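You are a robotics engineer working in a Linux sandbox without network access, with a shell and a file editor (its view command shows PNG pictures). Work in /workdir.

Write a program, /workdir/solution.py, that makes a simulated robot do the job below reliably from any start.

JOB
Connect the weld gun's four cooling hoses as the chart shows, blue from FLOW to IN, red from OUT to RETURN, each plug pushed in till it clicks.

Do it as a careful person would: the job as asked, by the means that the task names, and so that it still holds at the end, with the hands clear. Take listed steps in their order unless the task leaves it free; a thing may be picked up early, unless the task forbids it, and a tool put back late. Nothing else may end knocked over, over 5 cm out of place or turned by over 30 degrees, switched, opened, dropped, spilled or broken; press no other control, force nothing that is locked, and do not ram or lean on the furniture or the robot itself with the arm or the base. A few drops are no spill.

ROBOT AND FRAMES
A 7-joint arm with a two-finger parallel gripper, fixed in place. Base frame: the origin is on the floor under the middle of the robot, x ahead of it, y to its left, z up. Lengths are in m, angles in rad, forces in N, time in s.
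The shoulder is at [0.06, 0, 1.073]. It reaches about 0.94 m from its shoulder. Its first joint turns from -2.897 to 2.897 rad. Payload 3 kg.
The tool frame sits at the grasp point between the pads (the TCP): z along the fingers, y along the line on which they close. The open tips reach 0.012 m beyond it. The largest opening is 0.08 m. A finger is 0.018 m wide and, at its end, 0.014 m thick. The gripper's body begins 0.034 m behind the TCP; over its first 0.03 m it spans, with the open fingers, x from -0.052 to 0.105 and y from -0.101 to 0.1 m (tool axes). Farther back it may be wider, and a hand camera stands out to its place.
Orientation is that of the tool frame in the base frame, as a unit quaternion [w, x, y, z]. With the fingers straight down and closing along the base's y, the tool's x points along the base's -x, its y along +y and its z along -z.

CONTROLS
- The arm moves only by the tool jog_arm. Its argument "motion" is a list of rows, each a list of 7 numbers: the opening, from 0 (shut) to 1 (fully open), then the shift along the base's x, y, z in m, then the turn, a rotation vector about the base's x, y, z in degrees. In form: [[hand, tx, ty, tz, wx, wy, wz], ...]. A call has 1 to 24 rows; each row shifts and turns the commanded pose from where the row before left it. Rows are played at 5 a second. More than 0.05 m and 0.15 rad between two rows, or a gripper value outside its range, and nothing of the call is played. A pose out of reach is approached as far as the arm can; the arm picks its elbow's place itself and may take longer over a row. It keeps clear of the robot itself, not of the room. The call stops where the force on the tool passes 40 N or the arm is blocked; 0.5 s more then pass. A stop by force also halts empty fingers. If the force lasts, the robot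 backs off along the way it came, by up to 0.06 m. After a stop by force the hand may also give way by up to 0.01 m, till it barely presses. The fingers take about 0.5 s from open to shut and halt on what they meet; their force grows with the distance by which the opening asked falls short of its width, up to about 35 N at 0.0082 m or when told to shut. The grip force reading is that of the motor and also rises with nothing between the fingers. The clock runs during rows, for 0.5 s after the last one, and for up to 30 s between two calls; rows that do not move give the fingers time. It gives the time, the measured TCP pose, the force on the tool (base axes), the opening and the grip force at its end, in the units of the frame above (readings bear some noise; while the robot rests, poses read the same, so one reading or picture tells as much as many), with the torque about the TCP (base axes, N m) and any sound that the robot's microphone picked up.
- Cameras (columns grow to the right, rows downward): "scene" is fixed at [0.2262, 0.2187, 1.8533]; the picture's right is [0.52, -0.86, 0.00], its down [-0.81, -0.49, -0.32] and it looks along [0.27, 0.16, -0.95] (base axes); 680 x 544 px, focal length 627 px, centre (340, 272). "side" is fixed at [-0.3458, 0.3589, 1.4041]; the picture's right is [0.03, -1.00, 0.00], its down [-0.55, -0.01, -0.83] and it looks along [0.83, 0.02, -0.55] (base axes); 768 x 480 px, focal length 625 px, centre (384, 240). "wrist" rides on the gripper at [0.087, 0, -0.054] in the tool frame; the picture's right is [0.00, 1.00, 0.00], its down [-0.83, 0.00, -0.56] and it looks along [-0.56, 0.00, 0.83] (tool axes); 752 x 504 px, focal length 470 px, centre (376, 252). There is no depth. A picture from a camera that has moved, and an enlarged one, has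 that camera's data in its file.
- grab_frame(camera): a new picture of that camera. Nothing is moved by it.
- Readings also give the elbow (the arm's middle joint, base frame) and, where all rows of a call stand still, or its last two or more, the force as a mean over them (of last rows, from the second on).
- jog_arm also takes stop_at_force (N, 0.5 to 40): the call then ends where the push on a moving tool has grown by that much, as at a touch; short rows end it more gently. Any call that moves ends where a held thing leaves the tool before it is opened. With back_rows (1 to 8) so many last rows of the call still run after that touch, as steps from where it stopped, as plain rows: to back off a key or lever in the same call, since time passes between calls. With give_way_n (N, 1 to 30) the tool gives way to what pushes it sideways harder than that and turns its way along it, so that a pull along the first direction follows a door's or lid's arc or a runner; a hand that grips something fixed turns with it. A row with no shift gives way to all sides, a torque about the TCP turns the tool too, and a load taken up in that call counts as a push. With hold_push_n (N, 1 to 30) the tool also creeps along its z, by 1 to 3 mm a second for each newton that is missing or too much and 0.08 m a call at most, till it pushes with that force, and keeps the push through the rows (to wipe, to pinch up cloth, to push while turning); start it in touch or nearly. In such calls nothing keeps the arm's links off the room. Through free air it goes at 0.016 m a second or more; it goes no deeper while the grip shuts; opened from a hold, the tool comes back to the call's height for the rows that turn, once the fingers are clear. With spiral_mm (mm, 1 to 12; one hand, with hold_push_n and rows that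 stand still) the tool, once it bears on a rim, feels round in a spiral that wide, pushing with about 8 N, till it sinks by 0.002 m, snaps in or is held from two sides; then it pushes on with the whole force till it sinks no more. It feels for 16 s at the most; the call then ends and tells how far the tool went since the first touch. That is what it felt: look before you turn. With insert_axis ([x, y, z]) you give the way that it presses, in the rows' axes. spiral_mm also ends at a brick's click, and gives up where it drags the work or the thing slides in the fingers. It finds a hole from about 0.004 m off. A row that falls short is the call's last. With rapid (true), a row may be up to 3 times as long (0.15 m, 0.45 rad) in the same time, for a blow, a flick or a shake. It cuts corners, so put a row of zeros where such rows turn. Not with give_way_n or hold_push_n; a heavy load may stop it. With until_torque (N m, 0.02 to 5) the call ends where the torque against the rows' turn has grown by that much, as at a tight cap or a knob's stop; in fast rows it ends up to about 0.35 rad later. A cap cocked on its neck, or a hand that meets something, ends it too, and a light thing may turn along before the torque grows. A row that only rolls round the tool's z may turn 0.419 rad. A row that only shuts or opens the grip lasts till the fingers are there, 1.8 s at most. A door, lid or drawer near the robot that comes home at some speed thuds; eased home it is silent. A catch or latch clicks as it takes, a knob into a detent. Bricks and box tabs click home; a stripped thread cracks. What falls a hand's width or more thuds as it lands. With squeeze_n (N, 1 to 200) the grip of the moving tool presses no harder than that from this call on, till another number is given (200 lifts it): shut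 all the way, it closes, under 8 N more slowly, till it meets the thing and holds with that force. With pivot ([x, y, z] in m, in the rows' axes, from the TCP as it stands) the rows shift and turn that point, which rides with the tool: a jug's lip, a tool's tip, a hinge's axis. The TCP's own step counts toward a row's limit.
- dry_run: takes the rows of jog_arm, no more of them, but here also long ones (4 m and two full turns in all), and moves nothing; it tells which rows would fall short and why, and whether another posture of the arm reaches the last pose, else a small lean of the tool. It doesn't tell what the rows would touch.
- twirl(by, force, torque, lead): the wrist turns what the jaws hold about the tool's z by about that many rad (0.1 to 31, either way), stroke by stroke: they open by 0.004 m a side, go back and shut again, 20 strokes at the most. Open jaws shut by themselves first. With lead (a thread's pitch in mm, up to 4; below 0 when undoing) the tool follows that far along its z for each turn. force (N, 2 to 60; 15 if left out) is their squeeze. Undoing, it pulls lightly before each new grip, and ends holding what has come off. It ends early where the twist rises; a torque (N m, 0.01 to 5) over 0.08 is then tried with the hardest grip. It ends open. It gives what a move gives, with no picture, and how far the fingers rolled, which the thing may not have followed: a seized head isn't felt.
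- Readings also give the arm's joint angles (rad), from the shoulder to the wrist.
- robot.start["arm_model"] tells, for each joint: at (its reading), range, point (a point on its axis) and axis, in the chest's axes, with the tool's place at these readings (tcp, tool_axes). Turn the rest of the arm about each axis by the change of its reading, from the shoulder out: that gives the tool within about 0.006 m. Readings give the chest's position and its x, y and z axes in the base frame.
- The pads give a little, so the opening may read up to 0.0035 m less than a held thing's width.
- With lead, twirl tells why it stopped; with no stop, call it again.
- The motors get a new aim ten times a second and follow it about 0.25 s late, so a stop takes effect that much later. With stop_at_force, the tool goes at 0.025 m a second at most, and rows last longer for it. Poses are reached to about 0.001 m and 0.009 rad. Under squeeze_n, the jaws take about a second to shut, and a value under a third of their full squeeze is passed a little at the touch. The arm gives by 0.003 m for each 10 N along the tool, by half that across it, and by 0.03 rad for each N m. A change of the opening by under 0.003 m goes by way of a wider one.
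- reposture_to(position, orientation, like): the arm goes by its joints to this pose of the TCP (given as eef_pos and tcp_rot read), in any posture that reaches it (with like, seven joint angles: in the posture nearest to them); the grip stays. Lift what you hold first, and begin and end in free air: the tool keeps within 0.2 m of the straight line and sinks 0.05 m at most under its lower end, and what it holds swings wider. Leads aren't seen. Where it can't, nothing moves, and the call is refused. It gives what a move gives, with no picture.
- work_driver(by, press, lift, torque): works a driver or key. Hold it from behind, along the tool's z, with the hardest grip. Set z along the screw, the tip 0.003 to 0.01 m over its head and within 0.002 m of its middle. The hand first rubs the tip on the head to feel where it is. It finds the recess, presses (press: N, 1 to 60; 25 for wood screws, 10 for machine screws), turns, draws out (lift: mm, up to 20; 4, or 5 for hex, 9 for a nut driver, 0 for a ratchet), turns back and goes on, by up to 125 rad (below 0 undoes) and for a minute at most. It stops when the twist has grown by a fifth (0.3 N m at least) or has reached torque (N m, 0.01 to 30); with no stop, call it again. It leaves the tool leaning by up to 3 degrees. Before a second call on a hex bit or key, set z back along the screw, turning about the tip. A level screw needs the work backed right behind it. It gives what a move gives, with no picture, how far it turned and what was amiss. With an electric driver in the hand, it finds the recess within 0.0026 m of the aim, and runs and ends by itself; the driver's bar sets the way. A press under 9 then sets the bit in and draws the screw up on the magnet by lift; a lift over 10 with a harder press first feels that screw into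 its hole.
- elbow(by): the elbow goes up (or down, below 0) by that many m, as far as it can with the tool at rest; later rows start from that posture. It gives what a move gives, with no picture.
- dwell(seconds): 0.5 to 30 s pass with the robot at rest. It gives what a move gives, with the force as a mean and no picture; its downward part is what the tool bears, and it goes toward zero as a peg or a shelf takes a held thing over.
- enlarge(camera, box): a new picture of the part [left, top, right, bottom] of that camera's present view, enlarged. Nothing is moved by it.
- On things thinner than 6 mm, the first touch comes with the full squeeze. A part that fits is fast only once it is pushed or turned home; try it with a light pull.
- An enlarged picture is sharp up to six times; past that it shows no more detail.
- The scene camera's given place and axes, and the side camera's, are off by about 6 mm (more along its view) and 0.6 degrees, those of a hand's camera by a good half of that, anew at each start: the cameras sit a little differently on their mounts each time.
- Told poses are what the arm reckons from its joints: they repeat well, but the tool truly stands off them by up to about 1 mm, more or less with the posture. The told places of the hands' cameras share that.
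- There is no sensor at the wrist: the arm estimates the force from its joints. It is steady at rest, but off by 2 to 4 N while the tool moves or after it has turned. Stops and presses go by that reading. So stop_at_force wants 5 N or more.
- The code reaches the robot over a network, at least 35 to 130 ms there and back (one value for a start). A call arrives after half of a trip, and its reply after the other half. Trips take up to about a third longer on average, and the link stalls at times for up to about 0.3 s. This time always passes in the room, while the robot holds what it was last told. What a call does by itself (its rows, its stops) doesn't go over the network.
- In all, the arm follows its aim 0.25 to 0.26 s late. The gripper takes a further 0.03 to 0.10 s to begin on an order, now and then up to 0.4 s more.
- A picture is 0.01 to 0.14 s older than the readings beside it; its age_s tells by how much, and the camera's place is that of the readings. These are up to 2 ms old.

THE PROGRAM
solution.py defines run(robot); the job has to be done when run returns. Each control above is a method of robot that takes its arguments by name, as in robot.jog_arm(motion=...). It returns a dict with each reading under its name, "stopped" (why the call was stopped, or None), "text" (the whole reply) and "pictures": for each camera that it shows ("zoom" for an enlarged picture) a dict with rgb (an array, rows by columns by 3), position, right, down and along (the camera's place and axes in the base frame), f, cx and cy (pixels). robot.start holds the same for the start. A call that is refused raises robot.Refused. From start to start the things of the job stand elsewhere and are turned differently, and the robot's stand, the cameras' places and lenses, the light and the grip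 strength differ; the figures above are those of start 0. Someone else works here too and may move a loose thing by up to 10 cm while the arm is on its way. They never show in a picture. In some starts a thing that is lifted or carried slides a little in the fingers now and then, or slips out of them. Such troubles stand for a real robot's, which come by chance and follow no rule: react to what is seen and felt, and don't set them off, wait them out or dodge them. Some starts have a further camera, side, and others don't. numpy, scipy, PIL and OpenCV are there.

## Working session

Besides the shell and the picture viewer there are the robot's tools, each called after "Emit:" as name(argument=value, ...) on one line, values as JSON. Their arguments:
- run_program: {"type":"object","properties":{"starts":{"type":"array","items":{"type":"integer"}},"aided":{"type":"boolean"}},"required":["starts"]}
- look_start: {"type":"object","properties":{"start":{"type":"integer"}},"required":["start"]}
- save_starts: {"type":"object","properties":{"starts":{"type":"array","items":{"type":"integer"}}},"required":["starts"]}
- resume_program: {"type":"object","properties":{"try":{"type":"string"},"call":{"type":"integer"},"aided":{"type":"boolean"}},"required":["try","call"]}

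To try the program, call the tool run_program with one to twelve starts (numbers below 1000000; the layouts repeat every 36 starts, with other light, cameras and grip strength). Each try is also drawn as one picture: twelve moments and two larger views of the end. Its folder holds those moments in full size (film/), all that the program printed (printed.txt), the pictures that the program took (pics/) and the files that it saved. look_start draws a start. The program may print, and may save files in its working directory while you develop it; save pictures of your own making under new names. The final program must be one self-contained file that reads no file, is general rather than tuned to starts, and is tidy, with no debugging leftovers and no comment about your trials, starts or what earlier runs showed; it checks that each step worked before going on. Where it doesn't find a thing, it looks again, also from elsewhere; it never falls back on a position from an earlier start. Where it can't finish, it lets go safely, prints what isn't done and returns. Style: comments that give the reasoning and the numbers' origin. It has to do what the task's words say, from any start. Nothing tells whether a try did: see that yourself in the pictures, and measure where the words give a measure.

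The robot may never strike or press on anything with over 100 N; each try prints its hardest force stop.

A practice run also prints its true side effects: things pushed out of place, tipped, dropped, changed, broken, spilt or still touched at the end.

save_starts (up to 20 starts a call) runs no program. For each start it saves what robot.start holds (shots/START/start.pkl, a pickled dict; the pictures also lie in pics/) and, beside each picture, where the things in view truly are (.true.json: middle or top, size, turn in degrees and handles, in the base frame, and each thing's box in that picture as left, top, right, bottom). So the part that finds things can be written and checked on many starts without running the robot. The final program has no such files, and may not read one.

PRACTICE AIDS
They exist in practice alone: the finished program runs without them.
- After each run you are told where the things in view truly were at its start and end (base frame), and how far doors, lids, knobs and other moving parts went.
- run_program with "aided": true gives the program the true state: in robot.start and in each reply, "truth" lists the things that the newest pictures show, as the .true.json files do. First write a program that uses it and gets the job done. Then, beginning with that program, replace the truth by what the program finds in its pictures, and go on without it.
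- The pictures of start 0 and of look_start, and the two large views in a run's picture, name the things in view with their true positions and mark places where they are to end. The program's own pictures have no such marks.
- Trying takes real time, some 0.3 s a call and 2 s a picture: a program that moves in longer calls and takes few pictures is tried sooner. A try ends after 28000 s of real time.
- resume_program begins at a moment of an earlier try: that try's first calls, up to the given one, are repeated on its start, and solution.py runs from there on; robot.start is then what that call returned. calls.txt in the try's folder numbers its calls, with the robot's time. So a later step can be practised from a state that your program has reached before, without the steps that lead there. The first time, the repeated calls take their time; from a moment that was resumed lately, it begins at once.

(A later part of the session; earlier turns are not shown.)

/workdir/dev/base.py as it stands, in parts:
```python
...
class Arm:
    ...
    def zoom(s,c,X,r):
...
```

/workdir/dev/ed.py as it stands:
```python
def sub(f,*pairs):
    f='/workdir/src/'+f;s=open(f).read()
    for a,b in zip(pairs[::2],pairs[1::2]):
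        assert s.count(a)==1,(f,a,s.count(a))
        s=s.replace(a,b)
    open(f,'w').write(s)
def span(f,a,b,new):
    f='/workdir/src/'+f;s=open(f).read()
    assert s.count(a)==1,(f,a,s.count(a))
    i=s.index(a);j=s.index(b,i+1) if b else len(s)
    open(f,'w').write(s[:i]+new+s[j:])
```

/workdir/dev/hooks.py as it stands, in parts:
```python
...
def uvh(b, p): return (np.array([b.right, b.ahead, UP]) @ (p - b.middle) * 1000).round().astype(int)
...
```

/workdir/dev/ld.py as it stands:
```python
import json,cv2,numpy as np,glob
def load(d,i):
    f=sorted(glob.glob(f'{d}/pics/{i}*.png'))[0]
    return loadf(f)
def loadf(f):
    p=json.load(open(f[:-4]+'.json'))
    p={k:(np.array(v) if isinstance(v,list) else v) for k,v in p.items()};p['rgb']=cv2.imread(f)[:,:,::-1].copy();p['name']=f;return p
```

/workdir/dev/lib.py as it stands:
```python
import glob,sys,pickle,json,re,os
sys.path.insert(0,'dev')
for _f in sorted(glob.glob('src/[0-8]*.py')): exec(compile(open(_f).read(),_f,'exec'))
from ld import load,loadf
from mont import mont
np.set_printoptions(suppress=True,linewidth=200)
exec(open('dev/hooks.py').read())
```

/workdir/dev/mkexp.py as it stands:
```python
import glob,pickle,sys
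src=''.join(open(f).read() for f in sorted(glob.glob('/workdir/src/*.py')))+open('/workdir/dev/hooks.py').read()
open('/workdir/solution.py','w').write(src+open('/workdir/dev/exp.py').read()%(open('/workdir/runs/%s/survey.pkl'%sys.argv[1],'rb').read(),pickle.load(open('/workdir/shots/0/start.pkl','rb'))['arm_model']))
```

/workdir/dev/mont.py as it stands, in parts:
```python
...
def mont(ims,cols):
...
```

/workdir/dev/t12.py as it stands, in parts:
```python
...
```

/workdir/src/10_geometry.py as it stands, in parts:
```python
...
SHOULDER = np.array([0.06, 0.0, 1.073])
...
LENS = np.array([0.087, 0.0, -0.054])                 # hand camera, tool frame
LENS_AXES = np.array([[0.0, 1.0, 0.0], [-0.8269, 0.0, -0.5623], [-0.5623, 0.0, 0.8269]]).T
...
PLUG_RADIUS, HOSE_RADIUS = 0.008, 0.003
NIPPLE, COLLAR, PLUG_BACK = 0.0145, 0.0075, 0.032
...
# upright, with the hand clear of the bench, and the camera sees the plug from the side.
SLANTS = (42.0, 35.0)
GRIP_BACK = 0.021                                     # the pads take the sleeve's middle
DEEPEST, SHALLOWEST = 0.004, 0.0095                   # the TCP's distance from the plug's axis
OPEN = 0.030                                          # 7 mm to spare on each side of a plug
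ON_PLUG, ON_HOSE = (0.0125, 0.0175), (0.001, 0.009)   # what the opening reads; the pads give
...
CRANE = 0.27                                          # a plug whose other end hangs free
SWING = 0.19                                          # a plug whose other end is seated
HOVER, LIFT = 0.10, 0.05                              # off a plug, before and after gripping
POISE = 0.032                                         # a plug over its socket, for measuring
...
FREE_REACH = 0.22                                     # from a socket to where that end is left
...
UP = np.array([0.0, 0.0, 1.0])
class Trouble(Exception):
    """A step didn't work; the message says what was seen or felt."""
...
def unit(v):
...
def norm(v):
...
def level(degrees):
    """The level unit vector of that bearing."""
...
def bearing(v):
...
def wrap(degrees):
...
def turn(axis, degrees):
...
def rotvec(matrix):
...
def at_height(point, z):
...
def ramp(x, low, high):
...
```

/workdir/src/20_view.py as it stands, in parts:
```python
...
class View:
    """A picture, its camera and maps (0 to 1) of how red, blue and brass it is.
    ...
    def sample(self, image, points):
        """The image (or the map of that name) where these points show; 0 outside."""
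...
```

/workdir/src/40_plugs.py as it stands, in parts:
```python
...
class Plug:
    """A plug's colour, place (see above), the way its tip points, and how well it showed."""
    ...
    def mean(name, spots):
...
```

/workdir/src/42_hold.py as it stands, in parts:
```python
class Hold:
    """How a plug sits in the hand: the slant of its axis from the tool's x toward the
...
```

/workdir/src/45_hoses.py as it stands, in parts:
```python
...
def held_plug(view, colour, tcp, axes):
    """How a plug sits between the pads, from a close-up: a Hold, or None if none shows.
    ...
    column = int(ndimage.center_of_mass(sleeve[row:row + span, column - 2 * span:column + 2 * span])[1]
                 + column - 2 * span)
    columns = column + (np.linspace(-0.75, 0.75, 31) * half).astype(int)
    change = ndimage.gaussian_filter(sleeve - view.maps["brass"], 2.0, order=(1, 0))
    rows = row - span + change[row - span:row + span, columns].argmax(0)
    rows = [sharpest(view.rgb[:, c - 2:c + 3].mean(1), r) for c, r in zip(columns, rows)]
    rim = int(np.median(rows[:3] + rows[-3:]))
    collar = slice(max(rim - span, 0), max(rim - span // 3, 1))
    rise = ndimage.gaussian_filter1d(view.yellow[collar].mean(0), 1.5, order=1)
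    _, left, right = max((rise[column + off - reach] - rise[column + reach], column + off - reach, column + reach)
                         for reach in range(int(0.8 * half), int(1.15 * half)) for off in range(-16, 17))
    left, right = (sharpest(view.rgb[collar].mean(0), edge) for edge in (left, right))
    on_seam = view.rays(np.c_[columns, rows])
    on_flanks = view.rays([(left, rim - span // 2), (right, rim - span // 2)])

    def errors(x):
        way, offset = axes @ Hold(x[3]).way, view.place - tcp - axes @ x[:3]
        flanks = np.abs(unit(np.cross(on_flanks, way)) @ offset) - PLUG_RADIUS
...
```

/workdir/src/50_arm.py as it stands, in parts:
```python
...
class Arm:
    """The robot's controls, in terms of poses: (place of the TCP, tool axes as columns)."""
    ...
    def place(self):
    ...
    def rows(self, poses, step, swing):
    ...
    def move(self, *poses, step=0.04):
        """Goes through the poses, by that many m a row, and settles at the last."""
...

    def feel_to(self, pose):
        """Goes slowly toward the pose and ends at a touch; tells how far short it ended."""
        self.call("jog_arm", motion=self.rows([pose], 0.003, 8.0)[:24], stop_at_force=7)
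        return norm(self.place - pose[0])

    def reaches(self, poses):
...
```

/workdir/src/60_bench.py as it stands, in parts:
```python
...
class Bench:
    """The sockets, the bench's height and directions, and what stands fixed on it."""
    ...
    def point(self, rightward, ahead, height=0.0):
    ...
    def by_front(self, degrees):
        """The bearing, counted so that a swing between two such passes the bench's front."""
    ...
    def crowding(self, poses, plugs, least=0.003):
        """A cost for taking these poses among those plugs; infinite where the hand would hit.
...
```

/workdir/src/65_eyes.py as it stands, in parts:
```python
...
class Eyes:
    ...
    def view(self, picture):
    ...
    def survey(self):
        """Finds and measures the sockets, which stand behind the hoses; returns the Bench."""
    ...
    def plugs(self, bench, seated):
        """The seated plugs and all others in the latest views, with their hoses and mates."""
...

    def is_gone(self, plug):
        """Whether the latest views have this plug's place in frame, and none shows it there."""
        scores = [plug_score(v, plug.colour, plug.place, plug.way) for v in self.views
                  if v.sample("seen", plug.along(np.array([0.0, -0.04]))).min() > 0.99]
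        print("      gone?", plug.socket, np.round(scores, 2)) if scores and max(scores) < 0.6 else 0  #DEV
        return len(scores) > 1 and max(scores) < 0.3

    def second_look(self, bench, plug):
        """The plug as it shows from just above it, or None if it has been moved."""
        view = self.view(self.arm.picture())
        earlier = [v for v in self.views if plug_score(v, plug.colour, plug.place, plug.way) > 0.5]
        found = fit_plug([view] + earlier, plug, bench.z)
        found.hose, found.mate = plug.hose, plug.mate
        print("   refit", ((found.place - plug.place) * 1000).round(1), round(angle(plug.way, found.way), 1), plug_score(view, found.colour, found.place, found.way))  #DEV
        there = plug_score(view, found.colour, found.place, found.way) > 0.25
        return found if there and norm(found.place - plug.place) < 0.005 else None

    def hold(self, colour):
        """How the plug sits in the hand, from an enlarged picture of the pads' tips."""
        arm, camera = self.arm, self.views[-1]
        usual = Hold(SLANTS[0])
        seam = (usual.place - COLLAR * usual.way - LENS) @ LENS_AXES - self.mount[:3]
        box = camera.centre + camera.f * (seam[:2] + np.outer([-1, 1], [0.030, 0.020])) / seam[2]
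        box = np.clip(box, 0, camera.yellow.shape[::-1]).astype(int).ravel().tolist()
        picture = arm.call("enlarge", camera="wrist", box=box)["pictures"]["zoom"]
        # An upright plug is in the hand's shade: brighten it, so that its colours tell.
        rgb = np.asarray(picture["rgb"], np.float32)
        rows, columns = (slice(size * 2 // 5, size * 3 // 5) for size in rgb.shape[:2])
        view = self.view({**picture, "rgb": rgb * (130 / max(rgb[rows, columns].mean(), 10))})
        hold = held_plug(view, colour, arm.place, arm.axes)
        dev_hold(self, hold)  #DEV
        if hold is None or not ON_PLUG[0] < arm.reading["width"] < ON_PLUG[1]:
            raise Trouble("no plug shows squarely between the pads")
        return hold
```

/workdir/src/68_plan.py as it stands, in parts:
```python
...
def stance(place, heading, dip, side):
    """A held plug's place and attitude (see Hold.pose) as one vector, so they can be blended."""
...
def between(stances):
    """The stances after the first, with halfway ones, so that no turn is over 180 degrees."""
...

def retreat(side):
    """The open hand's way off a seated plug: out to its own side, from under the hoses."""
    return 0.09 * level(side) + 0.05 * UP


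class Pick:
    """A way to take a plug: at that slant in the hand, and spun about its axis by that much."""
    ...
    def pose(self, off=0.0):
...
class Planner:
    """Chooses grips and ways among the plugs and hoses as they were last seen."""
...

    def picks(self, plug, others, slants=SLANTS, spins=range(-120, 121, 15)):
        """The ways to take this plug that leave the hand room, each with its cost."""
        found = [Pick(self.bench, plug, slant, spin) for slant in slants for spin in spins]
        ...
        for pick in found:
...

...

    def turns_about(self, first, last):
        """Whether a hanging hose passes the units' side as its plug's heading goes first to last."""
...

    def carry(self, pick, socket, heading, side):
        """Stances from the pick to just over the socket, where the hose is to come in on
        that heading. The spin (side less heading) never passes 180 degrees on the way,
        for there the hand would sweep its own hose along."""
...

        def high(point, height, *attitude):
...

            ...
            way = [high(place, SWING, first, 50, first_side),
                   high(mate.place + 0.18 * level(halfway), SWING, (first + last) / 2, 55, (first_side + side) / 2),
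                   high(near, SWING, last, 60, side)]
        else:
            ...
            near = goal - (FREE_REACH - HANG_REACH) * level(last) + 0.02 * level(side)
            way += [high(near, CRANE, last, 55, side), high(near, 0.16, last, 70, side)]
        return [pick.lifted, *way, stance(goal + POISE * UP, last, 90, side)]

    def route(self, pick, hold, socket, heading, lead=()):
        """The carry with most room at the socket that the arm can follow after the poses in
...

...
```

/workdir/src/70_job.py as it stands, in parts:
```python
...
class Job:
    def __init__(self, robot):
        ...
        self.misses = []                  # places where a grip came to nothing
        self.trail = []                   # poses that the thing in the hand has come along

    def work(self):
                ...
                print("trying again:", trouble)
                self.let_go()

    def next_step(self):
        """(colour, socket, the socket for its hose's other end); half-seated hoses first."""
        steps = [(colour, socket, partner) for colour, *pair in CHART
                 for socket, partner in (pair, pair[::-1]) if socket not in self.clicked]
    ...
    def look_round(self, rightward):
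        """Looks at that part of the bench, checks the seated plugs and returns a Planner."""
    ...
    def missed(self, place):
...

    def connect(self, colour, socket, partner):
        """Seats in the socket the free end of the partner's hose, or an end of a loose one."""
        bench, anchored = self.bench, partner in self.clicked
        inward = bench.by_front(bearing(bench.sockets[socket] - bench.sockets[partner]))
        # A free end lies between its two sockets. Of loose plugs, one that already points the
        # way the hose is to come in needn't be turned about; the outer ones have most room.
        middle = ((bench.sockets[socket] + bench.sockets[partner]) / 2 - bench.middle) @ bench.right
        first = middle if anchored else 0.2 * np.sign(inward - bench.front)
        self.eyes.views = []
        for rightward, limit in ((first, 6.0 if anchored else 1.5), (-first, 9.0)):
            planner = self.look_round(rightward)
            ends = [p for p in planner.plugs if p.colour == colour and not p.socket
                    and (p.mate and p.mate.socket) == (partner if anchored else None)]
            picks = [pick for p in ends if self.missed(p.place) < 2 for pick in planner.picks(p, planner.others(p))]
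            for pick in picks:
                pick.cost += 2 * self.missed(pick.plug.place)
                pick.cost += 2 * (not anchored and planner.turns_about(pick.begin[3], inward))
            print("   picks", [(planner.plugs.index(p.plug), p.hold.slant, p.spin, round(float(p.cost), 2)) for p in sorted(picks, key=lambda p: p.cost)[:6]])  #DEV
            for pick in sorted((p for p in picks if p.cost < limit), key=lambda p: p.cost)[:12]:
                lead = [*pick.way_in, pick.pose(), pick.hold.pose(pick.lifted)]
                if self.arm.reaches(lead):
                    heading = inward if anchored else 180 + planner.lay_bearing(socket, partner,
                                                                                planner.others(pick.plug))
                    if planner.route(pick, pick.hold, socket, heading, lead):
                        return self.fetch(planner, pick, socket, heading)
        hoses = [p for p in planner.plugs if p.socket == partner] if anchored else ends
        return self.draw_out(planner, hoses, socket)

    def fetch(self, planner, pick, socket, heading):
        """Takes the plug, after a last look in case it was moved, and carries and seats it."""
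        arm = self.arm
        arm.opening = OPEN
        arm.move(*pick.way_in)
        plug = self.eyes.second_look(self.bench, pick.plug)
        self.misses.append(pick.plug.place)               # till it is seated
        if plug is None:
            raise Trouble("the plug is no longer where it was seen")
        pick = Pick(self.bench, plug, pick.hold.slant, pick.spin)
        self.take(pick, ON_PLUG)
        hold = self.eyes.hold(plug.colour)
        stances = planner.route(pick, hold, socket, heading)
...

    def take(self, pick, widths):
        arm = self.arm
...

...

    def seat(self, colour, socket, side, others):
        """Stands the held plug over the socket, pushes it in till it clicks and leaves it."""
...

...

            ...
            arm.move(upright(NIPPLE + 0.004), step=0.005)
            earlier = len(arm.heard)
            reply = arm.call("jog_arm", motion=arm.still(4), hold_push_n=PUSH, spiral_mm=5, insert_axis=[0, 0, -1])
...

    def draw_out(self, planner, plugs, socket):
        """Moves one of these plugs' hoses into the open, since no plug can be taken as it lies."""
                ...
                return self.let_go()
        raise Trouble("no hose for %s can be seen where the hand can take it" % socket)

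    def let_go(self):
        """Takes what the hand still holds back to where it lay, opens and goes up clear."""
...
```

```bash
cd /workdir && python3 - <<'E'
import pickle,numpy as np
M=pickle.load(open('shots/0/start.pkl','rb'))['arm_model']
P=np.array(M['point']);R=np.array(M['tool_axes']).T
print((P-M['tcp'])@R)
print([np.linalg.norm(P[i]-P[j]).round(4) for i,j in ((1,3),(3,5))])
for k in range(0,36):
    s=pickle.load(open('shots/%d/start.pkl'%k,'rb'));print(k,{c:np.round(p['position'],2).tolist() for c,p in s['pictures'].items() if c!='wrist'},end='; ')
E
cat > /tmp/e.py <<'E'
exec(open('/workdir/dev/ed.py').read())
sub('68_plan.py','''def retreat(side):''','''def stretch(pose):
    """The least distance from shoulder to wrist at this pose. By the arm model the wrist is
    0.21 behind the TCP and 0.088 off the tool's axis, and 0.719 at most from the shoulder."""
    x, y, z = (pose[0] - SHOULDER) @ pose[1]
    return np.hypot(np.hypot(x, y) - 0.088, z - 0.21)


def retreat(side):''')
E
python3 /tmp/e.py
cat > dev/exp.py <<'E'

def run(robot):
    s,mt,cast=pickle.loads(%r)
    robot.start0={'arm_model':%r}
    b=Bench(s);arm=Arm(robot);arm.opening=0.0
    plug=Plug('red',b.point(.028,-.233,.008),level(b.front+90-161))
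    pick=Pick(b,plug,42,0);hold=Hold(39.1,.007);pl=Planner(arm,b,[plug])
    for var in ('A','dip','out.3','out.36','h150','late'):
      o=[]
      for side in range(-180,-119,10):
        st=pl.carry(pick,'transformer OUT',b.front+90+(150 if var=='h150' else 130),b.front+90+side)
        if var=='dip': st[-3][4]=75;st[-2][4]=85
        if var=='late': st[-3][5]=(st[-3][3]+st[-3][5])/2
        if var[:3]=='out':
            for x in st[1:-1]:
                while stretch(hold.pose(x))<float(var[3:]): x[:2]+=unit((x[:3]-SHOULDER)[:2])*.01
        r=robot.dry_run(motion=arm.rows([hold.pose(x) for x in between(st)],4,360))
        o.append((side,int('would fall' not in r['text'])))
        if side==-160: print([round(float(stretch(hold.pose(x))),2) for x in between(st)],[uvh(b,x[:3]).tolist() for x in st])
      print(var,o)
E
python3 dev/mkexp.py 011_start16
```

```text
[[ 4.6427259e-01  6.0895910e-02 -3.0726070e-02]
 [ 4.6427259e-01  6.0895910e-02 -3.0726070e-02]
 [ 5.2851801e-01  6.0339730e-02 -3.4015833e-01]
 [ 4.4831179e-01  4.9925350e-02 -3.5671927e-01]
 [ 8.7594730e-02  9.1382300e-03 -2.0694294e-01]
 [ 8.7594730e-02  9.1382300e-03 -2.0694294e-01]
 [ 5.0020000e-05 -8.9980000e-05 -1.0000006e-01]]
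[np.float64(0.3266), np.float64(0.3927)]
0 {'scene': [0.23, 0.22, 1.85], 'side': [-0.35, 0.36, 1.4]}; 1 {'scene': [0.49, 0.57, 1.89], 'side': [0.78, -0.34, 1.51]}; 2 {'scene': [0.32, 0.21, 1.83], 'side': [-0.33, 0.48, 1.47]}; 3 {'scene': [0.71, -0.02, 1.82], 'side': [1.4, -0.88, 1.78]}; 4 {'scene': [0.36, 0.17, 1.83], 'side': [0.88, -0.2, 1.55]}; 5 {'scene': [-0.4, 0.77, 1.07], 'side': [-0.27, 0.33, 1.58]}; 6 {'scene': [0.49, 0.49, 1.9], 'side': [-0.34, 0.63, 1.53]}; 7 {'scene': [0.07, 0.33, 1.82], 'side': [0.57, -0.28, 1.62]}; 8 {'scene': [0.33, 0.07, 1.9], 'side': [-0.35, 0.5, 1.4]}; 9 {'scene': [0.19, 0.4, 1.84], 'side': [-0.59, 0.71, 2.24]}; 10 {'scene': [0.39, -0.2, 2.16], 'side': [0.47, 0.96, 1.71]}; 11 {'scene': [0.22, 0.22, 1.84], 'side': [0.62, 0.76, 1.68]}; 12 {'scene': [-0.43, 0.53, 1.09], 'side': [0.98, -0.35, 1.5]}; 13 {'scene': [0.64, -0.48, 1.13], 'side': [0.8, -0.06, 1.63]}; 14 {'scene': [0.31, 0.24, 1.82], 'side': [-0.34, 0.57, 1.76]}; 15 {'scene': [0.28, 0.3, 1.87], 'side': [-0.26, 0.79, 1.46]}; 16 {'scene': [-0.39, 0.77, 1.11], 'side': [0.28, -0.55, 1.11]}; 17 {'scene': [-0.32, 0.34, 1.16], 'side': [0.62, -0.27, 1.56]}; 18 {'scene': [-0.31, 0.47, 1.12], 'side': [0.81, -0.78, 1.53]}; 19 {'scene': [0.26, -0.03, 2.17], 'side': [0.64, -0.24, 1.64]}; 20 {'scene': [0.34, 0.35, 1.88], 'side': [-0.35, 0.42, 1.45]}; 21 {'scene': [0.79, -0.57, 1.08], 'side': [0.64, -1.01, 1.99]}; 22 {'scene': [0.23, 0.35, 1.87], 'side': [-0.47, 1.03, 1.7]}; 23 {'scene': [0.49, 0.09, 1.85], 'side': [0.96, -0.34, 1.95]}; 24 {'scene': [1.04, -0.38, 1.07], 'side': [0.67, -0.34, 1.54]}; 25 {'scene': [0.44, 0.08, 1.83], 'side': [0.99, -0.54, 1.63]}; 26 {'scene': [-0.36, 0.66, 1.11], 'side': [0.61, -0.36, 1.54]}; 27 {'scene': [0.83, -0.55, 1.07], 'side': [0.87, -0.19, 1.63]}; 28 {'scene':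 [0.41, 0.02, 1.83], 'side': [0.73, -0.66, 1.68]}; 29 {'scene': [0.32, 0.21, 1.89], 'side': [-0.17, 0.66, 1.47]}; 30 {'scene': [0.63, -0.44, 1.13], 'side': [-0.2, 0.57, 1.6]}; 31 {'scene': [-0.58, 0.54, 1.13], 'side': [0.57, -0.65, 1.76]}; 32 {'scene': [0.45, 0.24, 1.86], 'side': [0.87, -0.36, 1.85]}; 33 {'scene': [0.31, 0.33, 1.88], 'side': [0.45, -0.38, 1.56]}; 34 {'scene': [0.19, 0.37, 1.84], 'side': [-0.54, 0.59, 1.7]}; 35 {'scene': [0.45, 0.17, 1.84], 'side': [-0.22, 0.44, 1.47]}; 
```

Emit:
resume_program(try="011_start16", call=37)

```text
start 16: the program ran to its end; ended at 47 s after 42 calls; force stops 0; side effects: cool red hose a is still touched; picture: runs/015_start16/film.png
truly, at the start (base frame, m): blue hose middle [0.174, 0.427, 0.744]; blue hose plug middle [0.044, 0.554, 0.748], turned -134.0 degrees; blue hose plug middle [0.302, 0.299, 0.748], turned -134.0 degrees; red hose middle [0.296, 0.454, 0.749]; red hose plug middle [0.149, 0.557, 0.748], turned -127.0 degrees; red hose plug middle [0.437, 0.339, 0.748], turned -127.0 degrees; blue hose middle [0.513, 0.254, 0.744]; blue hose plug middle [0.376, 0.373, 0.748], turned -129.0 degrees; blue hose plug middle [0.655, 0.142, 0.748], turned -129.0 degrees; red hose middle [0.524, 0.16, 0.744]; red hose plug middle [0.361, 0.237, 0.748], turned -115.0 degrees; red hose plug middle [0.687, 0.081, 0.748], turned -115.0 degrees
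truly, at the end (base frame, m): blue hose middle [0.174, 0.427, 0.744]; blue hose plug middle [0.044, 0.554, 0.748], turned -134.0 degrees; blue hose plug middle [0.302, 0.299, 0.748], turned -134.0 degrees; red hose middle [0.296, 0.454, 0.749]; red hose plug middle [0.149, 0.557, 0.748], turned -127.0 degrees; red hose plug middle [0.437, 0.339, 0.748], turned -127.0 degrees; blue hose middle [0.513, 0.254, 0.744]; blue hose plug middle [0.376, 0.373, 0.748], turned -129.0 degrees; blue hose plug middle [0.655, 0.142, 0.748], turned -129.0 degrees; red hose middle [0.522, 0.161, 0.766]; red hose plug middle [0.36, 0.237, 0.799], turned 37.0 degrees; red hose plug middle [0.684, 0.082, 0.748], turned 63.0 degrees
[0.36, 0.37, 0.3, 0.36, 0.38, 0.39, 0.47, 0.54] [[28, -233, 58], [104, -207, 270], [-154, -108, 270], [-154, -108, 160], [-193, -32, 115]]
A [(-180, 0), (-170, 0), (-160, 0), (-150, 0), (-140, 0), (-130, 0), (-120, 0)]
[0.36, 0.37, 0.31, 0.42, 0.43, 0.44, 0.49, 0.54] [[28, -233, 58], [104, -207, 270], [-154, -108, 270], [-154, -108, 160], [-193, -32, 115]]
dip [(-180, 1), (-170, 1), (-160, 1), (-150, 1), (-140, 1), (-130, 0), (-120, 0)]
[0.36, 0.37, 0.3, 0.36, 0.38, 0.39, 0.47, 0.54] [[28, -233, 58], [104, -207, 270], [-154, -108, 270], [-154, -108, 160], [-193, -32, 115]]
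out.3 [(-180, 0), (-170, 0), (-160, 0), (-150, 0), (-140, 0), (-130, 0), (-120, 1)]
[0.36, 0.37, 0.3, 0.36, 0.38, 0.39, 0.47, 0.54] [[28, -233, 58], [104, -207, 270], [-154, -108, 270], [-154, -108, 160], [-193, -32, 115]]
out.36 [(-180, 0), (-170, 0), (-160, 0), (-150, 0), (-140, 0), (-130, 0), (-120, 1)]
[0.36, 0.37, 0.34, 0.39, 0.39, 0.41, 0.47, 0.54] [[28, -233, 58], [104, -207, 270], [-134, -84, 270], [-134, -84, 160], [-193, -32, 115]]
h150 [(-180, 1), (-170, 1), (-160, 1), (-150, 1), (-140, 1), (-130, 1), (-120, 1)]
[0.36, 0.37, 0.35, 0.45, 0.42, 0.39, 0.47, 0.54] [[28, -233, 58], [104, -207, 270], [-154, -108, 270], [-154, -108, 160], [-193, -32, 115]]
late [(-180, 0), (-170, 0), (-160, 0), (-150, 0), (-140, 0), (-130, 0), (-120, 0)]
```

```bash
cd /workdir && cat dev/zooms.py; ls runs/011_start14/pics | grep zoom.png | tr '\n' ' '
```

```text
exec(open('dev/lib.py').read())
ims=[]
for d in sys.argv[1:]:
    s,mt,cast=pickle.load(open(d+'/survey.pkl','rb'))
    for f in sorted(glob.glob(d+'/pics/*zoom.png')):
        p=loadf(f);g=p["rgb"].astype(np.float32);v=View({**p,"rgb":g*130/g[250:,300:450].mean()},cast,mt);R=v.told_axes@LENS_AXES.T;tcp=v.told_place-R@LENS
        c=max(('red','blue'),key=lambda c:v.maps[c][-40:,330:430].mean())
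        h=held_plug(v,c,tcp,R);im=p['rgb'][:,:,::-1].copy()
        if h:
            x,res,cols,rows,l,r,rim=h.raw
            for a,b in zip(cols,rows): cv2.circle(im,(int(a),int(b)),1,(0,255,0),-1)
            for a in (l,r): cv2.line(im,(int(round(a)),rim-22),(int(round(a)),rim-2),(0,255,0),1)
            cv2.putText(im,'%.1f %.1f %.1f'%(h.slant,h.place@h.way*1000,-h.place@h.toward_hand*1000),(200,60),0,.8,(0,255,0),2)
        cv2.putText(im,f.split('/')[-1],(200,25),0,.8,(0,255,255),2)
        ims.append(cv2.resize(im[:,180:580],None,fx=.6,fy=.6,interpolation=cv2.INTER_AREA))
cv2.imwrite('dev/v.png',mont(ims,8))
042_zoom.png 047_zoom.png 075_zoom.png 079_zoom.png 108_zoom.png 115_zoom.png 141_zoom.png 145_zoom.png 201_zoom.png 206_zoom.png 211_zoom.png 283_zoom.png 286_zoom.png 310_zoom.png 313_zoom.png 
```

```bash
cd /workdir && python3 dev/zooms.py runs/011_start14
```

```text
(no output)
```

View /workdir/dev/v.png

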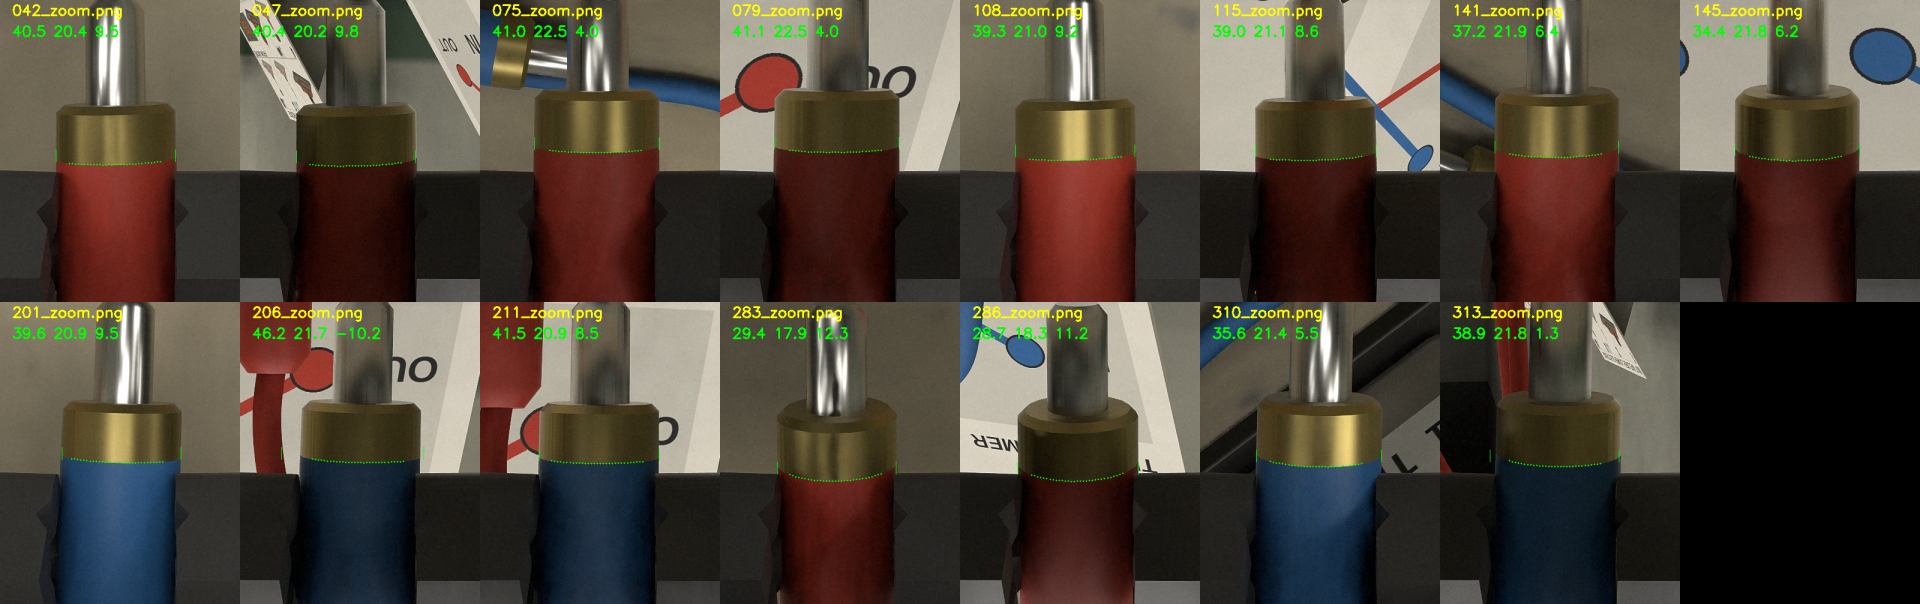

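```bash
cd /workdir && cat > dev/t15.py <<'E'
exec(open('dev/lib.py').read())
ims=[];D=[];Y=[]
for d in sorted(sum((glob.glob(a) for a in sys.argv[1:]),[])):
    if not os.path.exists(d+'/survey.pkl'): continue
    s,mt,cast=pickle.load(open(d+'/survey.pkl','rb'));prev=None;ys=[]
    for f in sorted(glob.glob(d+'/pics/*zoom.png')):
        p=loadf(f);g=p["rgb"].astype(np.float32);rs,cs=(slice(z*2//5,z*3//5) for z in g.shape[:2])
        v=View({**p,"rgb":g*130/max(g[rs,cs].mean(),10)},cast,mt);R=v.told_axes@LENS_AXES.T;tcp=v.told_place-R@LENS
        c=max(('red','blue'),key=lambda c:v.maps[c][-140:,330:430].mean())
        h=held_plug(v,c,tcp,R);im=p['rgb'][:,:,::-1].copy()
        up=(R@Hold(40).way)[2]<-.97
        if h:
            x,res,cols,rows,l,r,rim=h.raw;ys.append(x[1]*1000)
            for a,b in zip(cols,rows): cv2.circle(im,(int(a),int(b)),1,(0,255,0),-1)
            for a in (l,r): cv2.line(im,(int(round(a)),rim-22),(int(round(a)),rim-2),(0,255,0),1)
            cv2.putText(im,'%.1f %.1f %.1f'%(h.slant,h.place@h.way*1000,-h.place@h.toward_hand*1000),(200,60),0,.8,(0,255,0),2)
        cv2.putText(im,d[5:]+' '+f.split('/')[-1][:3],(200,25),0,.8,(0,255,255),2)
        im=cv2.resize(im[:,180:580],None,fx=.5,fy=.5,interpolation=cv2.INTER_AREA)
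        if h is None: ims+=[im,im*0]
        elif up and prev and prev[0]:
            e=norm(h.place-prev[0].place)*1000;D.append(e)
            if e>2: ims+=[prev[1],im]
        prev=h,im
    Y+=list(np.abs(ys-np.median(ys)))
print(len(D),np.sort(D)[[len(D)//2,-10,-5,-4,-3,-2,-1]].round(1),np.sort(Y)[[len(Y)//2,-10,-5,-3,-2,-1]].round(2))
if ims: cv2.imwrite('dev/v.png',mont(ims[:32],8))
E
python3 dev/t15.py 'runs/01[01]*'
cat > /tmp/e.py <<'E'
exec(open('/workdir/dev/ed.py').read())
sub('45_hoses.py','''    rise = ndimage.gaussian_filter1d(view.yellow[collar].mean(0), 1.5, order=1)
''','''    # Nothing counts as less yellow than the bench, or a hose behind would make the best edge.
    rise = ndimage.gaussian_filter1d(np.clip(view.yellow[collar].mean(0), 0.13, 0.5), 1.5, order=1)
''')
E
python3 /tmp/e.py; python3 dev/t15.py 'runs/01[01]*'
```

```text
60 [ 0.6  1.4  2.8  3.   3.7 17.  17.2] [0.16 0.41 0.45 0.47 0.53 0.53]
60 [0.6 1.1 1.3 1.4 2.2 2.3 3.5] [0.15 0.42 0.45 0.48 0.53 0.54]
```

View /workdir/dev/v.png

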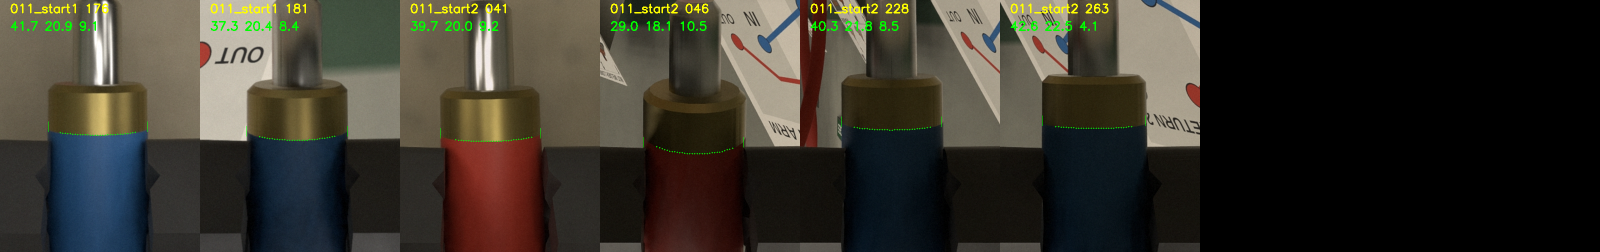

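```bash
cd /workdir && cat > /tmp/e.py <<'E'
exec(open('/workdir/dev/ed.py').read())
sub('10_geometry.py','''SLANTS = (42.0, 35.0)
''','''# A plug that stands up allows more slant, which lifts the hand over the seated plugs.
SLANTS, STANDING_SLANTS = (42.0, 35.0), (46.0, 41.0, 35.0)
''')
sub('50_arm.py','''    def feel_to(self, pose):''','''    def is_at(self, pose):
        return norm(self.place - pose[0]) < 0.003 and norm(rotvec(pose[1] @ self.axes.T)) < 0.04

    def feel_to(self, pose):''')
span('65_eyes.py','''    def is_gone(self, plug):''','''    def second_look(''','''    def is_gone(self, plug):
        """Whether the latest views have this plug's sleeve in frame, and most lack its colour."""
        sleeve = plug.along(np.linspace(-0.027, -0.012, 6))
        shares = [v.sample(plug.colour, sleeve).mean() for v in self.views if v.sample("seen", sleeve).min() > 0.99]
        return len(shares) > 1 and np.median(shares) < 0.2

''')
sub('68_plan.py','''    0.21 behind the TCP and''','''    0.207 behind the TCP and''','z - 0.21)','z - 0.207)')
span('68_plan.py','''    def picks(self, plug, others, slants=SLANTS''','''    def turns_about(''','''    def picks(self, plug, others, slants, spins=range(-120, 121, 15)):
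        """The ways to take this plug that leave the hand room, each with its cost."""
        found = [Pick(self.bench, plug, slant, spin) for slant in slants for spin in spins]
        found = [pick for pick in found if pick.possible]
        for pick in found:
            pick.cost = (self.bench.crowding([pick.pose(off) for off in (0, 0.02, 0.05, HOVER)], others)
                         + abs(slants[0] - pick.hold.slant) / 10 + (pick.spin / 90) ** 2)
        return [pick for pick in found if pick.cost < np.inf]

    def lay_bearings(self, first, second, others):
        """(cost, bearing) for leaving a hose's free end while its other one is in `first`:
        best in the open in front of the units, even if it strays, and toward the second socket."""
        bench = self.bench
        toward = bench.by_front(bearing(bench.sockets[second] - bench.sockets[first]))

        def cost(aim):
            total = abs(aim - toward) / 90
            for way in aim + np.array([-15, 0, 15]):
                place = at_height(bench.sockets[first] + FREE_REACH * level(way), bench.z + 0.013)
                total += min(bench.crowding([Hold(SLANTS[0]).pose(stance(place, way, 45, way))], others), 5) / 3
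            return total

        return [(cost(aim), aim) for aim in bench.front + np.sign(toward - bench.front) * np.arange(20, 61, 10)]

''')
sub('68_plan.py','''    def carry(self, pick, socket, heading, side):
        """Stances from the pick to just over the socket, where the hose is to come in on
        that heading. The spin''','''    def carry(self, pick, socket, heading, dip, side):
        """Stances from the pick to just over the socket, where the plug is to come in on
        that heading and dip. The spin''',
'''(first + last) / 2, 55, (first_side + side) / 2),
                   high(near, SWING, last, 60, side)]''','''(first + last) / 2, dip, (first_side + side) / 2),
                   high(near, SWING, last, dip + 5, side)]''',
'''high(near, CRANE, last, 55, side), high(near, 0.16, last, 70, side)]''','''high(near, CRANE, last, dip, side), high(near, 0.16, last, (dip + 85) / 2, side)]''')
span('68_plan.py','''    def route(self, pick, hold''',None,'''    def route(self, pick, hold, socket, headings, lead=()):
        """The carry with most room at the socket that the arm can follow after the poses in
        `lead`, or None. `headings` are the (cost, heading) on which the hose may come in."""
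        bench, goal, others = self.bench, self.bench.sockets[socket], self.others(pick.plug)
        options = {}
        for side, (extra, heading), dip in itertools.product(bench.front + np.arange(-100, 101, 10),
                                                             headings, (55, 75)):
            home, spin = hold.pose(stance(goal, 0, 90, side)), abs(wrap(side - heading))
            if spin > 135 or stretch(home) > 0.716:       # the hand in its hose's way, or too far
                continue
            stances = self.carry(pick, socket, heading, dip, side)
            poses = [*map(hold.pose, between(stances)), (home[0] - 0.003 * UP, home[1])]
            cost = (bench.crowding([*poses[-3:-1], home, (home[0] + retreat(side) / 2, home[1])], others)
                    + extra + 0.5 * (spin / 90) ** 4 + 0.5 * (wrap(side - bearing(SHOULDER - goal)) / 90) ** 2
                    + 2 * ramp(stretch(home), 0.69, 0.716)
                    # A steeper plug takes the wrist off the shoulder, so the elbow needn't go back.
                    + (dip - 55) / 50 + ramp(-stretch(hold.pose(stances[-3])), -0.42, -0.35))
            if cost < np.inf:
                options[side, heading, dip] = [cost, stances, poses]
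        for _ in range(min(len(options), 12)):
            best = min(options, key=lambda key: options[key][0])
            cost, stances, poses = options.pop(best)
            print("   route side %.0f heading %.0f dip %d cost %.2f stretch %.3f of %d" % (best[0] - bench.front - 90, wrap(best[1] - bench.front - 90), best[2], cost, stretch(poses[-1]), len(options) + 1))  #DEV
            if self.arm.reaches([*lead, *poses]):
                return stances
            for key, option in options.items():           # next try something unlike this
                option[0] += 0.2 * np.sum(np.equal(key, best))
        return None

    def open_spot(self, plug, others):
        """(cost, Plug): a loose plug as it would lie with most room round it, near where it is.
        The free strip of bench runs from 0.12 to 0.29 in front of the manifold's middle."""
        bench, found = self.bench, []
        outward = 1 if (plug.place - plug.hose[-1]) @ bench.right > 0 else -1
        for pull, ahead in itertools.product((0.0, 0.06, 0.12), np.arange(-0.14, -0.25, -0.025)):
            rightward = np.clip((plug.place - bench.middle) @ bench.right + outward * pull, -0.42, 0.42)
            spot = Plug(plug.colour, bench.point(rightward, ahead, PLUG_RADIUS), outward * bench.right)
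            place, axes = Pick(bench, spot, SLANTS[0], 0).pose()
            room = bench.crowding([(place + stray * bench.ahead, axes) for stray in (-0.012, 0, 0.012)], others)
            distance = norm(spot.place - plug.place)
            found.append((min(room, 6) + 3 * distance + 2 * (distance < 0.025), spot))
        return min(found, key=lambda option: option[0])

    def draws(self, plug, partner):
        """Ways to draw this plug's hose into the open, as (pick, end stance).

        The upright hand takes the hose itself, if need be askew; it fits where the slanting
        one doesn't. A loose plug goes to an open spot, a half-seated hose round its socket.
        """
        bench, others, count, found = self.bench, self.others(plug), len(plug.hose), []
        if plug.socket:
            extra, aim = min(self.lay_bearings(plug.socket, partner, others))
        else:
            extra, spot = self.open_spot(plug, others)
        for k in range(count // 2, count - 2, 2) if plug.socket else range(1, count // 2 + 1, 2):
            point, along, share = plug.hose[k], unit(plug.hose[k + 1] - plug.hose[k - 1]), k / count
            if point[2] < bench.z + 0.01:
                point, along = at_height(point, bench.z + 0.004), level(bearing(along))
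            if plug.socket:
                end = at_height(plug.place + FREE_REACH * share * level(aim), bench.z + 0.03 + 0.24 * (1 - share))
                swing, slack = wrap(aim - bearing(along)), 1 - share
            else:
                end = spot.along(-norm(plug.place - point)) + 0.004 * UP
                swing, slack = wrap(bearing(spot.way) - bearing(plug.place - point)), share
            for skew, flip in itertools.product((0, -20, 20, -40, 40), (0, 180)):
                way = turn(UP, skew + flip) @ along
                for pick in self.picks(Plug(plug.colour, point + GRIP_BACK * way, way), others, (0, 20, 40), (0,)):
                    pick.cost += extra + 3 * slack + abs(skew) / 40       # a near end follows best
                    heading, dip, side = pick.begin[3:] + np.array([1, 0, 1]) * (swing - skew / 2)
                    way = turn(UP, heading - pick.begin[3]) @ pick.plug.way
                    found.append((pick, stance(end + GRIP_BACK * way, heading, dip, side)))
        return found


''')
span('70_job.py','''    def connect(self''','''    def take(self''','''    def connect(self, colour, socket, partner):
        """Seats in the socket the free end of the partner's hose, or an end of a loose one."""
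        bench, anchored = self.bench, partner in self.clicked
        inward = bench.by_front(bearing(bench.sockets[socket] - bench.sockets[partner]))
        # A free end lies between its two sockets. Of loose plugs, one that already points the
        # way the hose is to come in needn't be turned about; the outer ones have most room.
        middle = ((bench.sockets[socket] + bench.sockets[partner]) / 2 - bench.middle) @ bench.right
        first = middle if anchored else 0.2 * np.sign(inward - bench.front)
        first *= (1.0, 1.6, 0.4)[self.dead_ends % 3]      # after a dead end, look from elsewhere
        self.eyes.views = []
        for rightward, limit in ((first, 4.0 if anchored else 1.5), (-first, 7.0)):
            planner = self.look_round(rightward)
            ends = [p for p in planner.plugs if p.colour == colour and not p.socket
                    and (p.mate and p.mate.socket) == (partner if anchored else None)]
            picks = [pick for p in ends
                     for pick in planner.picks(p, planner.others(p), STANDING_SLANTS if anchored else SLANTS)]
            for pick in picks:
                pick.cost += 1.5 * self.missed(pick.plug.place)
            # Where a finger would land on another hose, it is better to draw this one out first.
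            picks = [pick for pick in picks if pick.cost < (5.0 if anchored else 3.5) + 2 * self.dead_ends]
            for pick in picks:
                pick.cost += 2 * (not anchored and planner.turns_about(pick.begin[3], inward))
            print("   picks", [(planner.plugs.index(p.plug), p.hold.slant, p.spin, round(float(p.cost), 2)) for p in sorted(picks, key=lambda p: p.cost)[:4]])  #DEV
            for pick in sorted((p for p in picks if p.cost < limit), key=lambda p: p.cost)[:10]:
                lead = [*pick.way_in, pick.pose(), pick.hold.pose(pick.lifted)]
                if self.arm.reaches(lead):
                    headings = [(0.0, inward)] if anchored else [
                        (cost, aim + 180) for cost, aim in planner.lay_bearings(socket, partner,
                                                                                planner.others(pick.plug))]
                    if planner.route(pick, pick.hold, socket, headings, lead):
                        return self.fetch(planner, pick, socket, headings)
        hoses = [p for p in planner.plugs if p.socket == partner] if anchored else ends
        return self.draw_out(planner, hoses, socket)

    def fetch(self, planner, pick, socket, headings):
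        """Takes the plug, after a last look in case it was moved, and carries and seats it."""
        arm = self.arm
        arm.opening = OPEN
        arm.move(*pick.way_in)
        plug = self.eyes.second_look(self.bench, pick.plug)
        self.misses.append(pick.plug.place)               # till it is seated
        if plug is None:
            raise Trouble("the plug is no longer where it was seen")
        pick = Pick(self.bench, plug, pick.hold.slant, pick.spin)
        self.take(pick, ON_PLUG)
        hold = self.eyes.hold(plug.colour)
        if hold is None:
            raise Trouble("no plug shows squarely between the pads")
        stances = planner.route(pick, hold, socket, headings)
        if stances is None:
            raise Trouble("the plug sits in the hand so that it can't be seated")
        self.carry([hold.pose(s) for s in between(stances)])
        self.seat(plug.colour, hold, socket, stances[-1][5], planner.others(pick.plug))
        self.misses, self.dead_ends = [], 0

''')
span('70_job.py','''    def seat(self''','''            earlier = len(arm.heard)''','''    def remeasure(self, colour, hold, goal, side):
        """How the plug sits now, over its socket; it may have slid in the pads on the way.
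        A changed reading is taken again before another background, till two agree."""
        found = [hold]
        for swing in (0, 4, -4, 8):
            if swing:
                self.arm.move(found[-1].pose(stance(goal + (POISE + 0.015) * UP, 0, 90, side + swing)), step=0.01)
            hold = self.eyes.hold(colour)
            if hold is not None:
                if any(norm(hold.place - other.place) < 0.002 for other in found):
                    return hold
                found.append(hold)
        raise Trouble("no plug shows squarely between the pads")

    def seat(self, colour, hold, socket, side, others):
        """Stands the held plug over the socket, pushes it in till it clicks and leaves it."""
        arm, goal = self.arm, self.bench.sockets[socket]

        def upright(height):
            return hold.pose(stance(goal + height * UP, 0, 90, side))

        for _ in range(3):
            if not arm.is_at(upright(POISE)):
                raise Trouble("the arm fell short of " + socket)
            hold = self.remeasure(colour, hold, goal, side)
            if self.bench.crowding([upright(0.0)], others, least=0.0005) == np.inf:
                raise Trouble("the plug has slid so that the hand has no room at " + socket)
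            arm.move(upright(NIPPLE + 0.004), step=0.005)
            if not arm.is_at(upright(NIPPLE + 0.004)):
                raise Trouble("the arm fell short of " + socket)
''')
sub('70_job.py','''        self.trail = []                   # poses''','''        self.dead_ends = 0                # looks in a row that showed nothing to take
        self.trail = []                   # poses''',
'''        raise Trouble("no hose for %s can be seen''','''        self.misses, self.dead_ends = [], self.dead_ends + 1
        raise Trouble("no hose for %s can be seen''',
'''                self.let_go()

    def next_step''','''                self.let_go()
                if self.dead_ends > 3:
                    raise

    def next_step''')
sub('65_eyes.py','''        if hold is None or not ON_PLUG[0] < arm.reading["width"] < ON_PLUG[1]:
            raise Trouble("no plug shows squarely between the pads")
        return hold
''','''        return hold if ON_PLUG[0] < arm.reading["width"] < ON_PLUG[1] else None
''','''from an enlarged picture of the pads' tips."""''','''from an enlarged picture of the pads' tips, or None."""''')
E
python3 /tmp/e.py && dev/build.sh && cat >> dev/t12.py <<'E'
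import time;t=time.time()
D=[x for q in P[6:] for x in pl.draws(q,'FLOW 2')];print(time.time()-t)
for pk,e in sorted(D,key=lambda x:x[0].cost)[:8]: print(uvh(b,pk.place),pk.begin[3:].round()-b.front-90,pk.hold.slant,round(pk.cost,2),uvh(b,e[:3]),e[3:].round())
E
python3 dev/t12.py | tail -9
```

```text
1304 solution.py
0.8511049747467041
[ -46 -120   12] [-155.05478161   44.94521839 -155.05478161] 0 2.46 [ -67 -194   12] [-215.    0. -215.]
[ -46 -120   12] [24.94521839 44.94521839 24.94521839] 0 2.46 [ -26 -186   12] [-35.   0. -35.]
[ -46 -120   12] [-135.05478161   44.94521839 -135.05478161] 0 2.58 [ -66 -197   12] [-205.    0. -205.]
[ -62 -120   12] [-230.05478161   44.94521839 -230.05478161] 0 2.63 [ -80 -178   12] [-259.    0. -259.]
[ -62 -120   12] [-50.05478161  44.94521839 -50.05478161] 0 2.63 [ -45 -202   12] [-79.   0. -79.]
[ -30 -117   12] [-128.05478161   44.94521839 -128.05478161] 0 2.75 [ -49 -200   12] [-197.    0. -197.]
[ -76 -114   12] [-171.05478161   44.94521839 -171.05478161] 0 2.76 [ -97 -185   12] [-238.    0. -238.]
[ -76 -114   12] [ 8.94521839 44.94521839  8.94521839] 0 2.76 [ -56 -195   12] [-58.   0. -58.]
```

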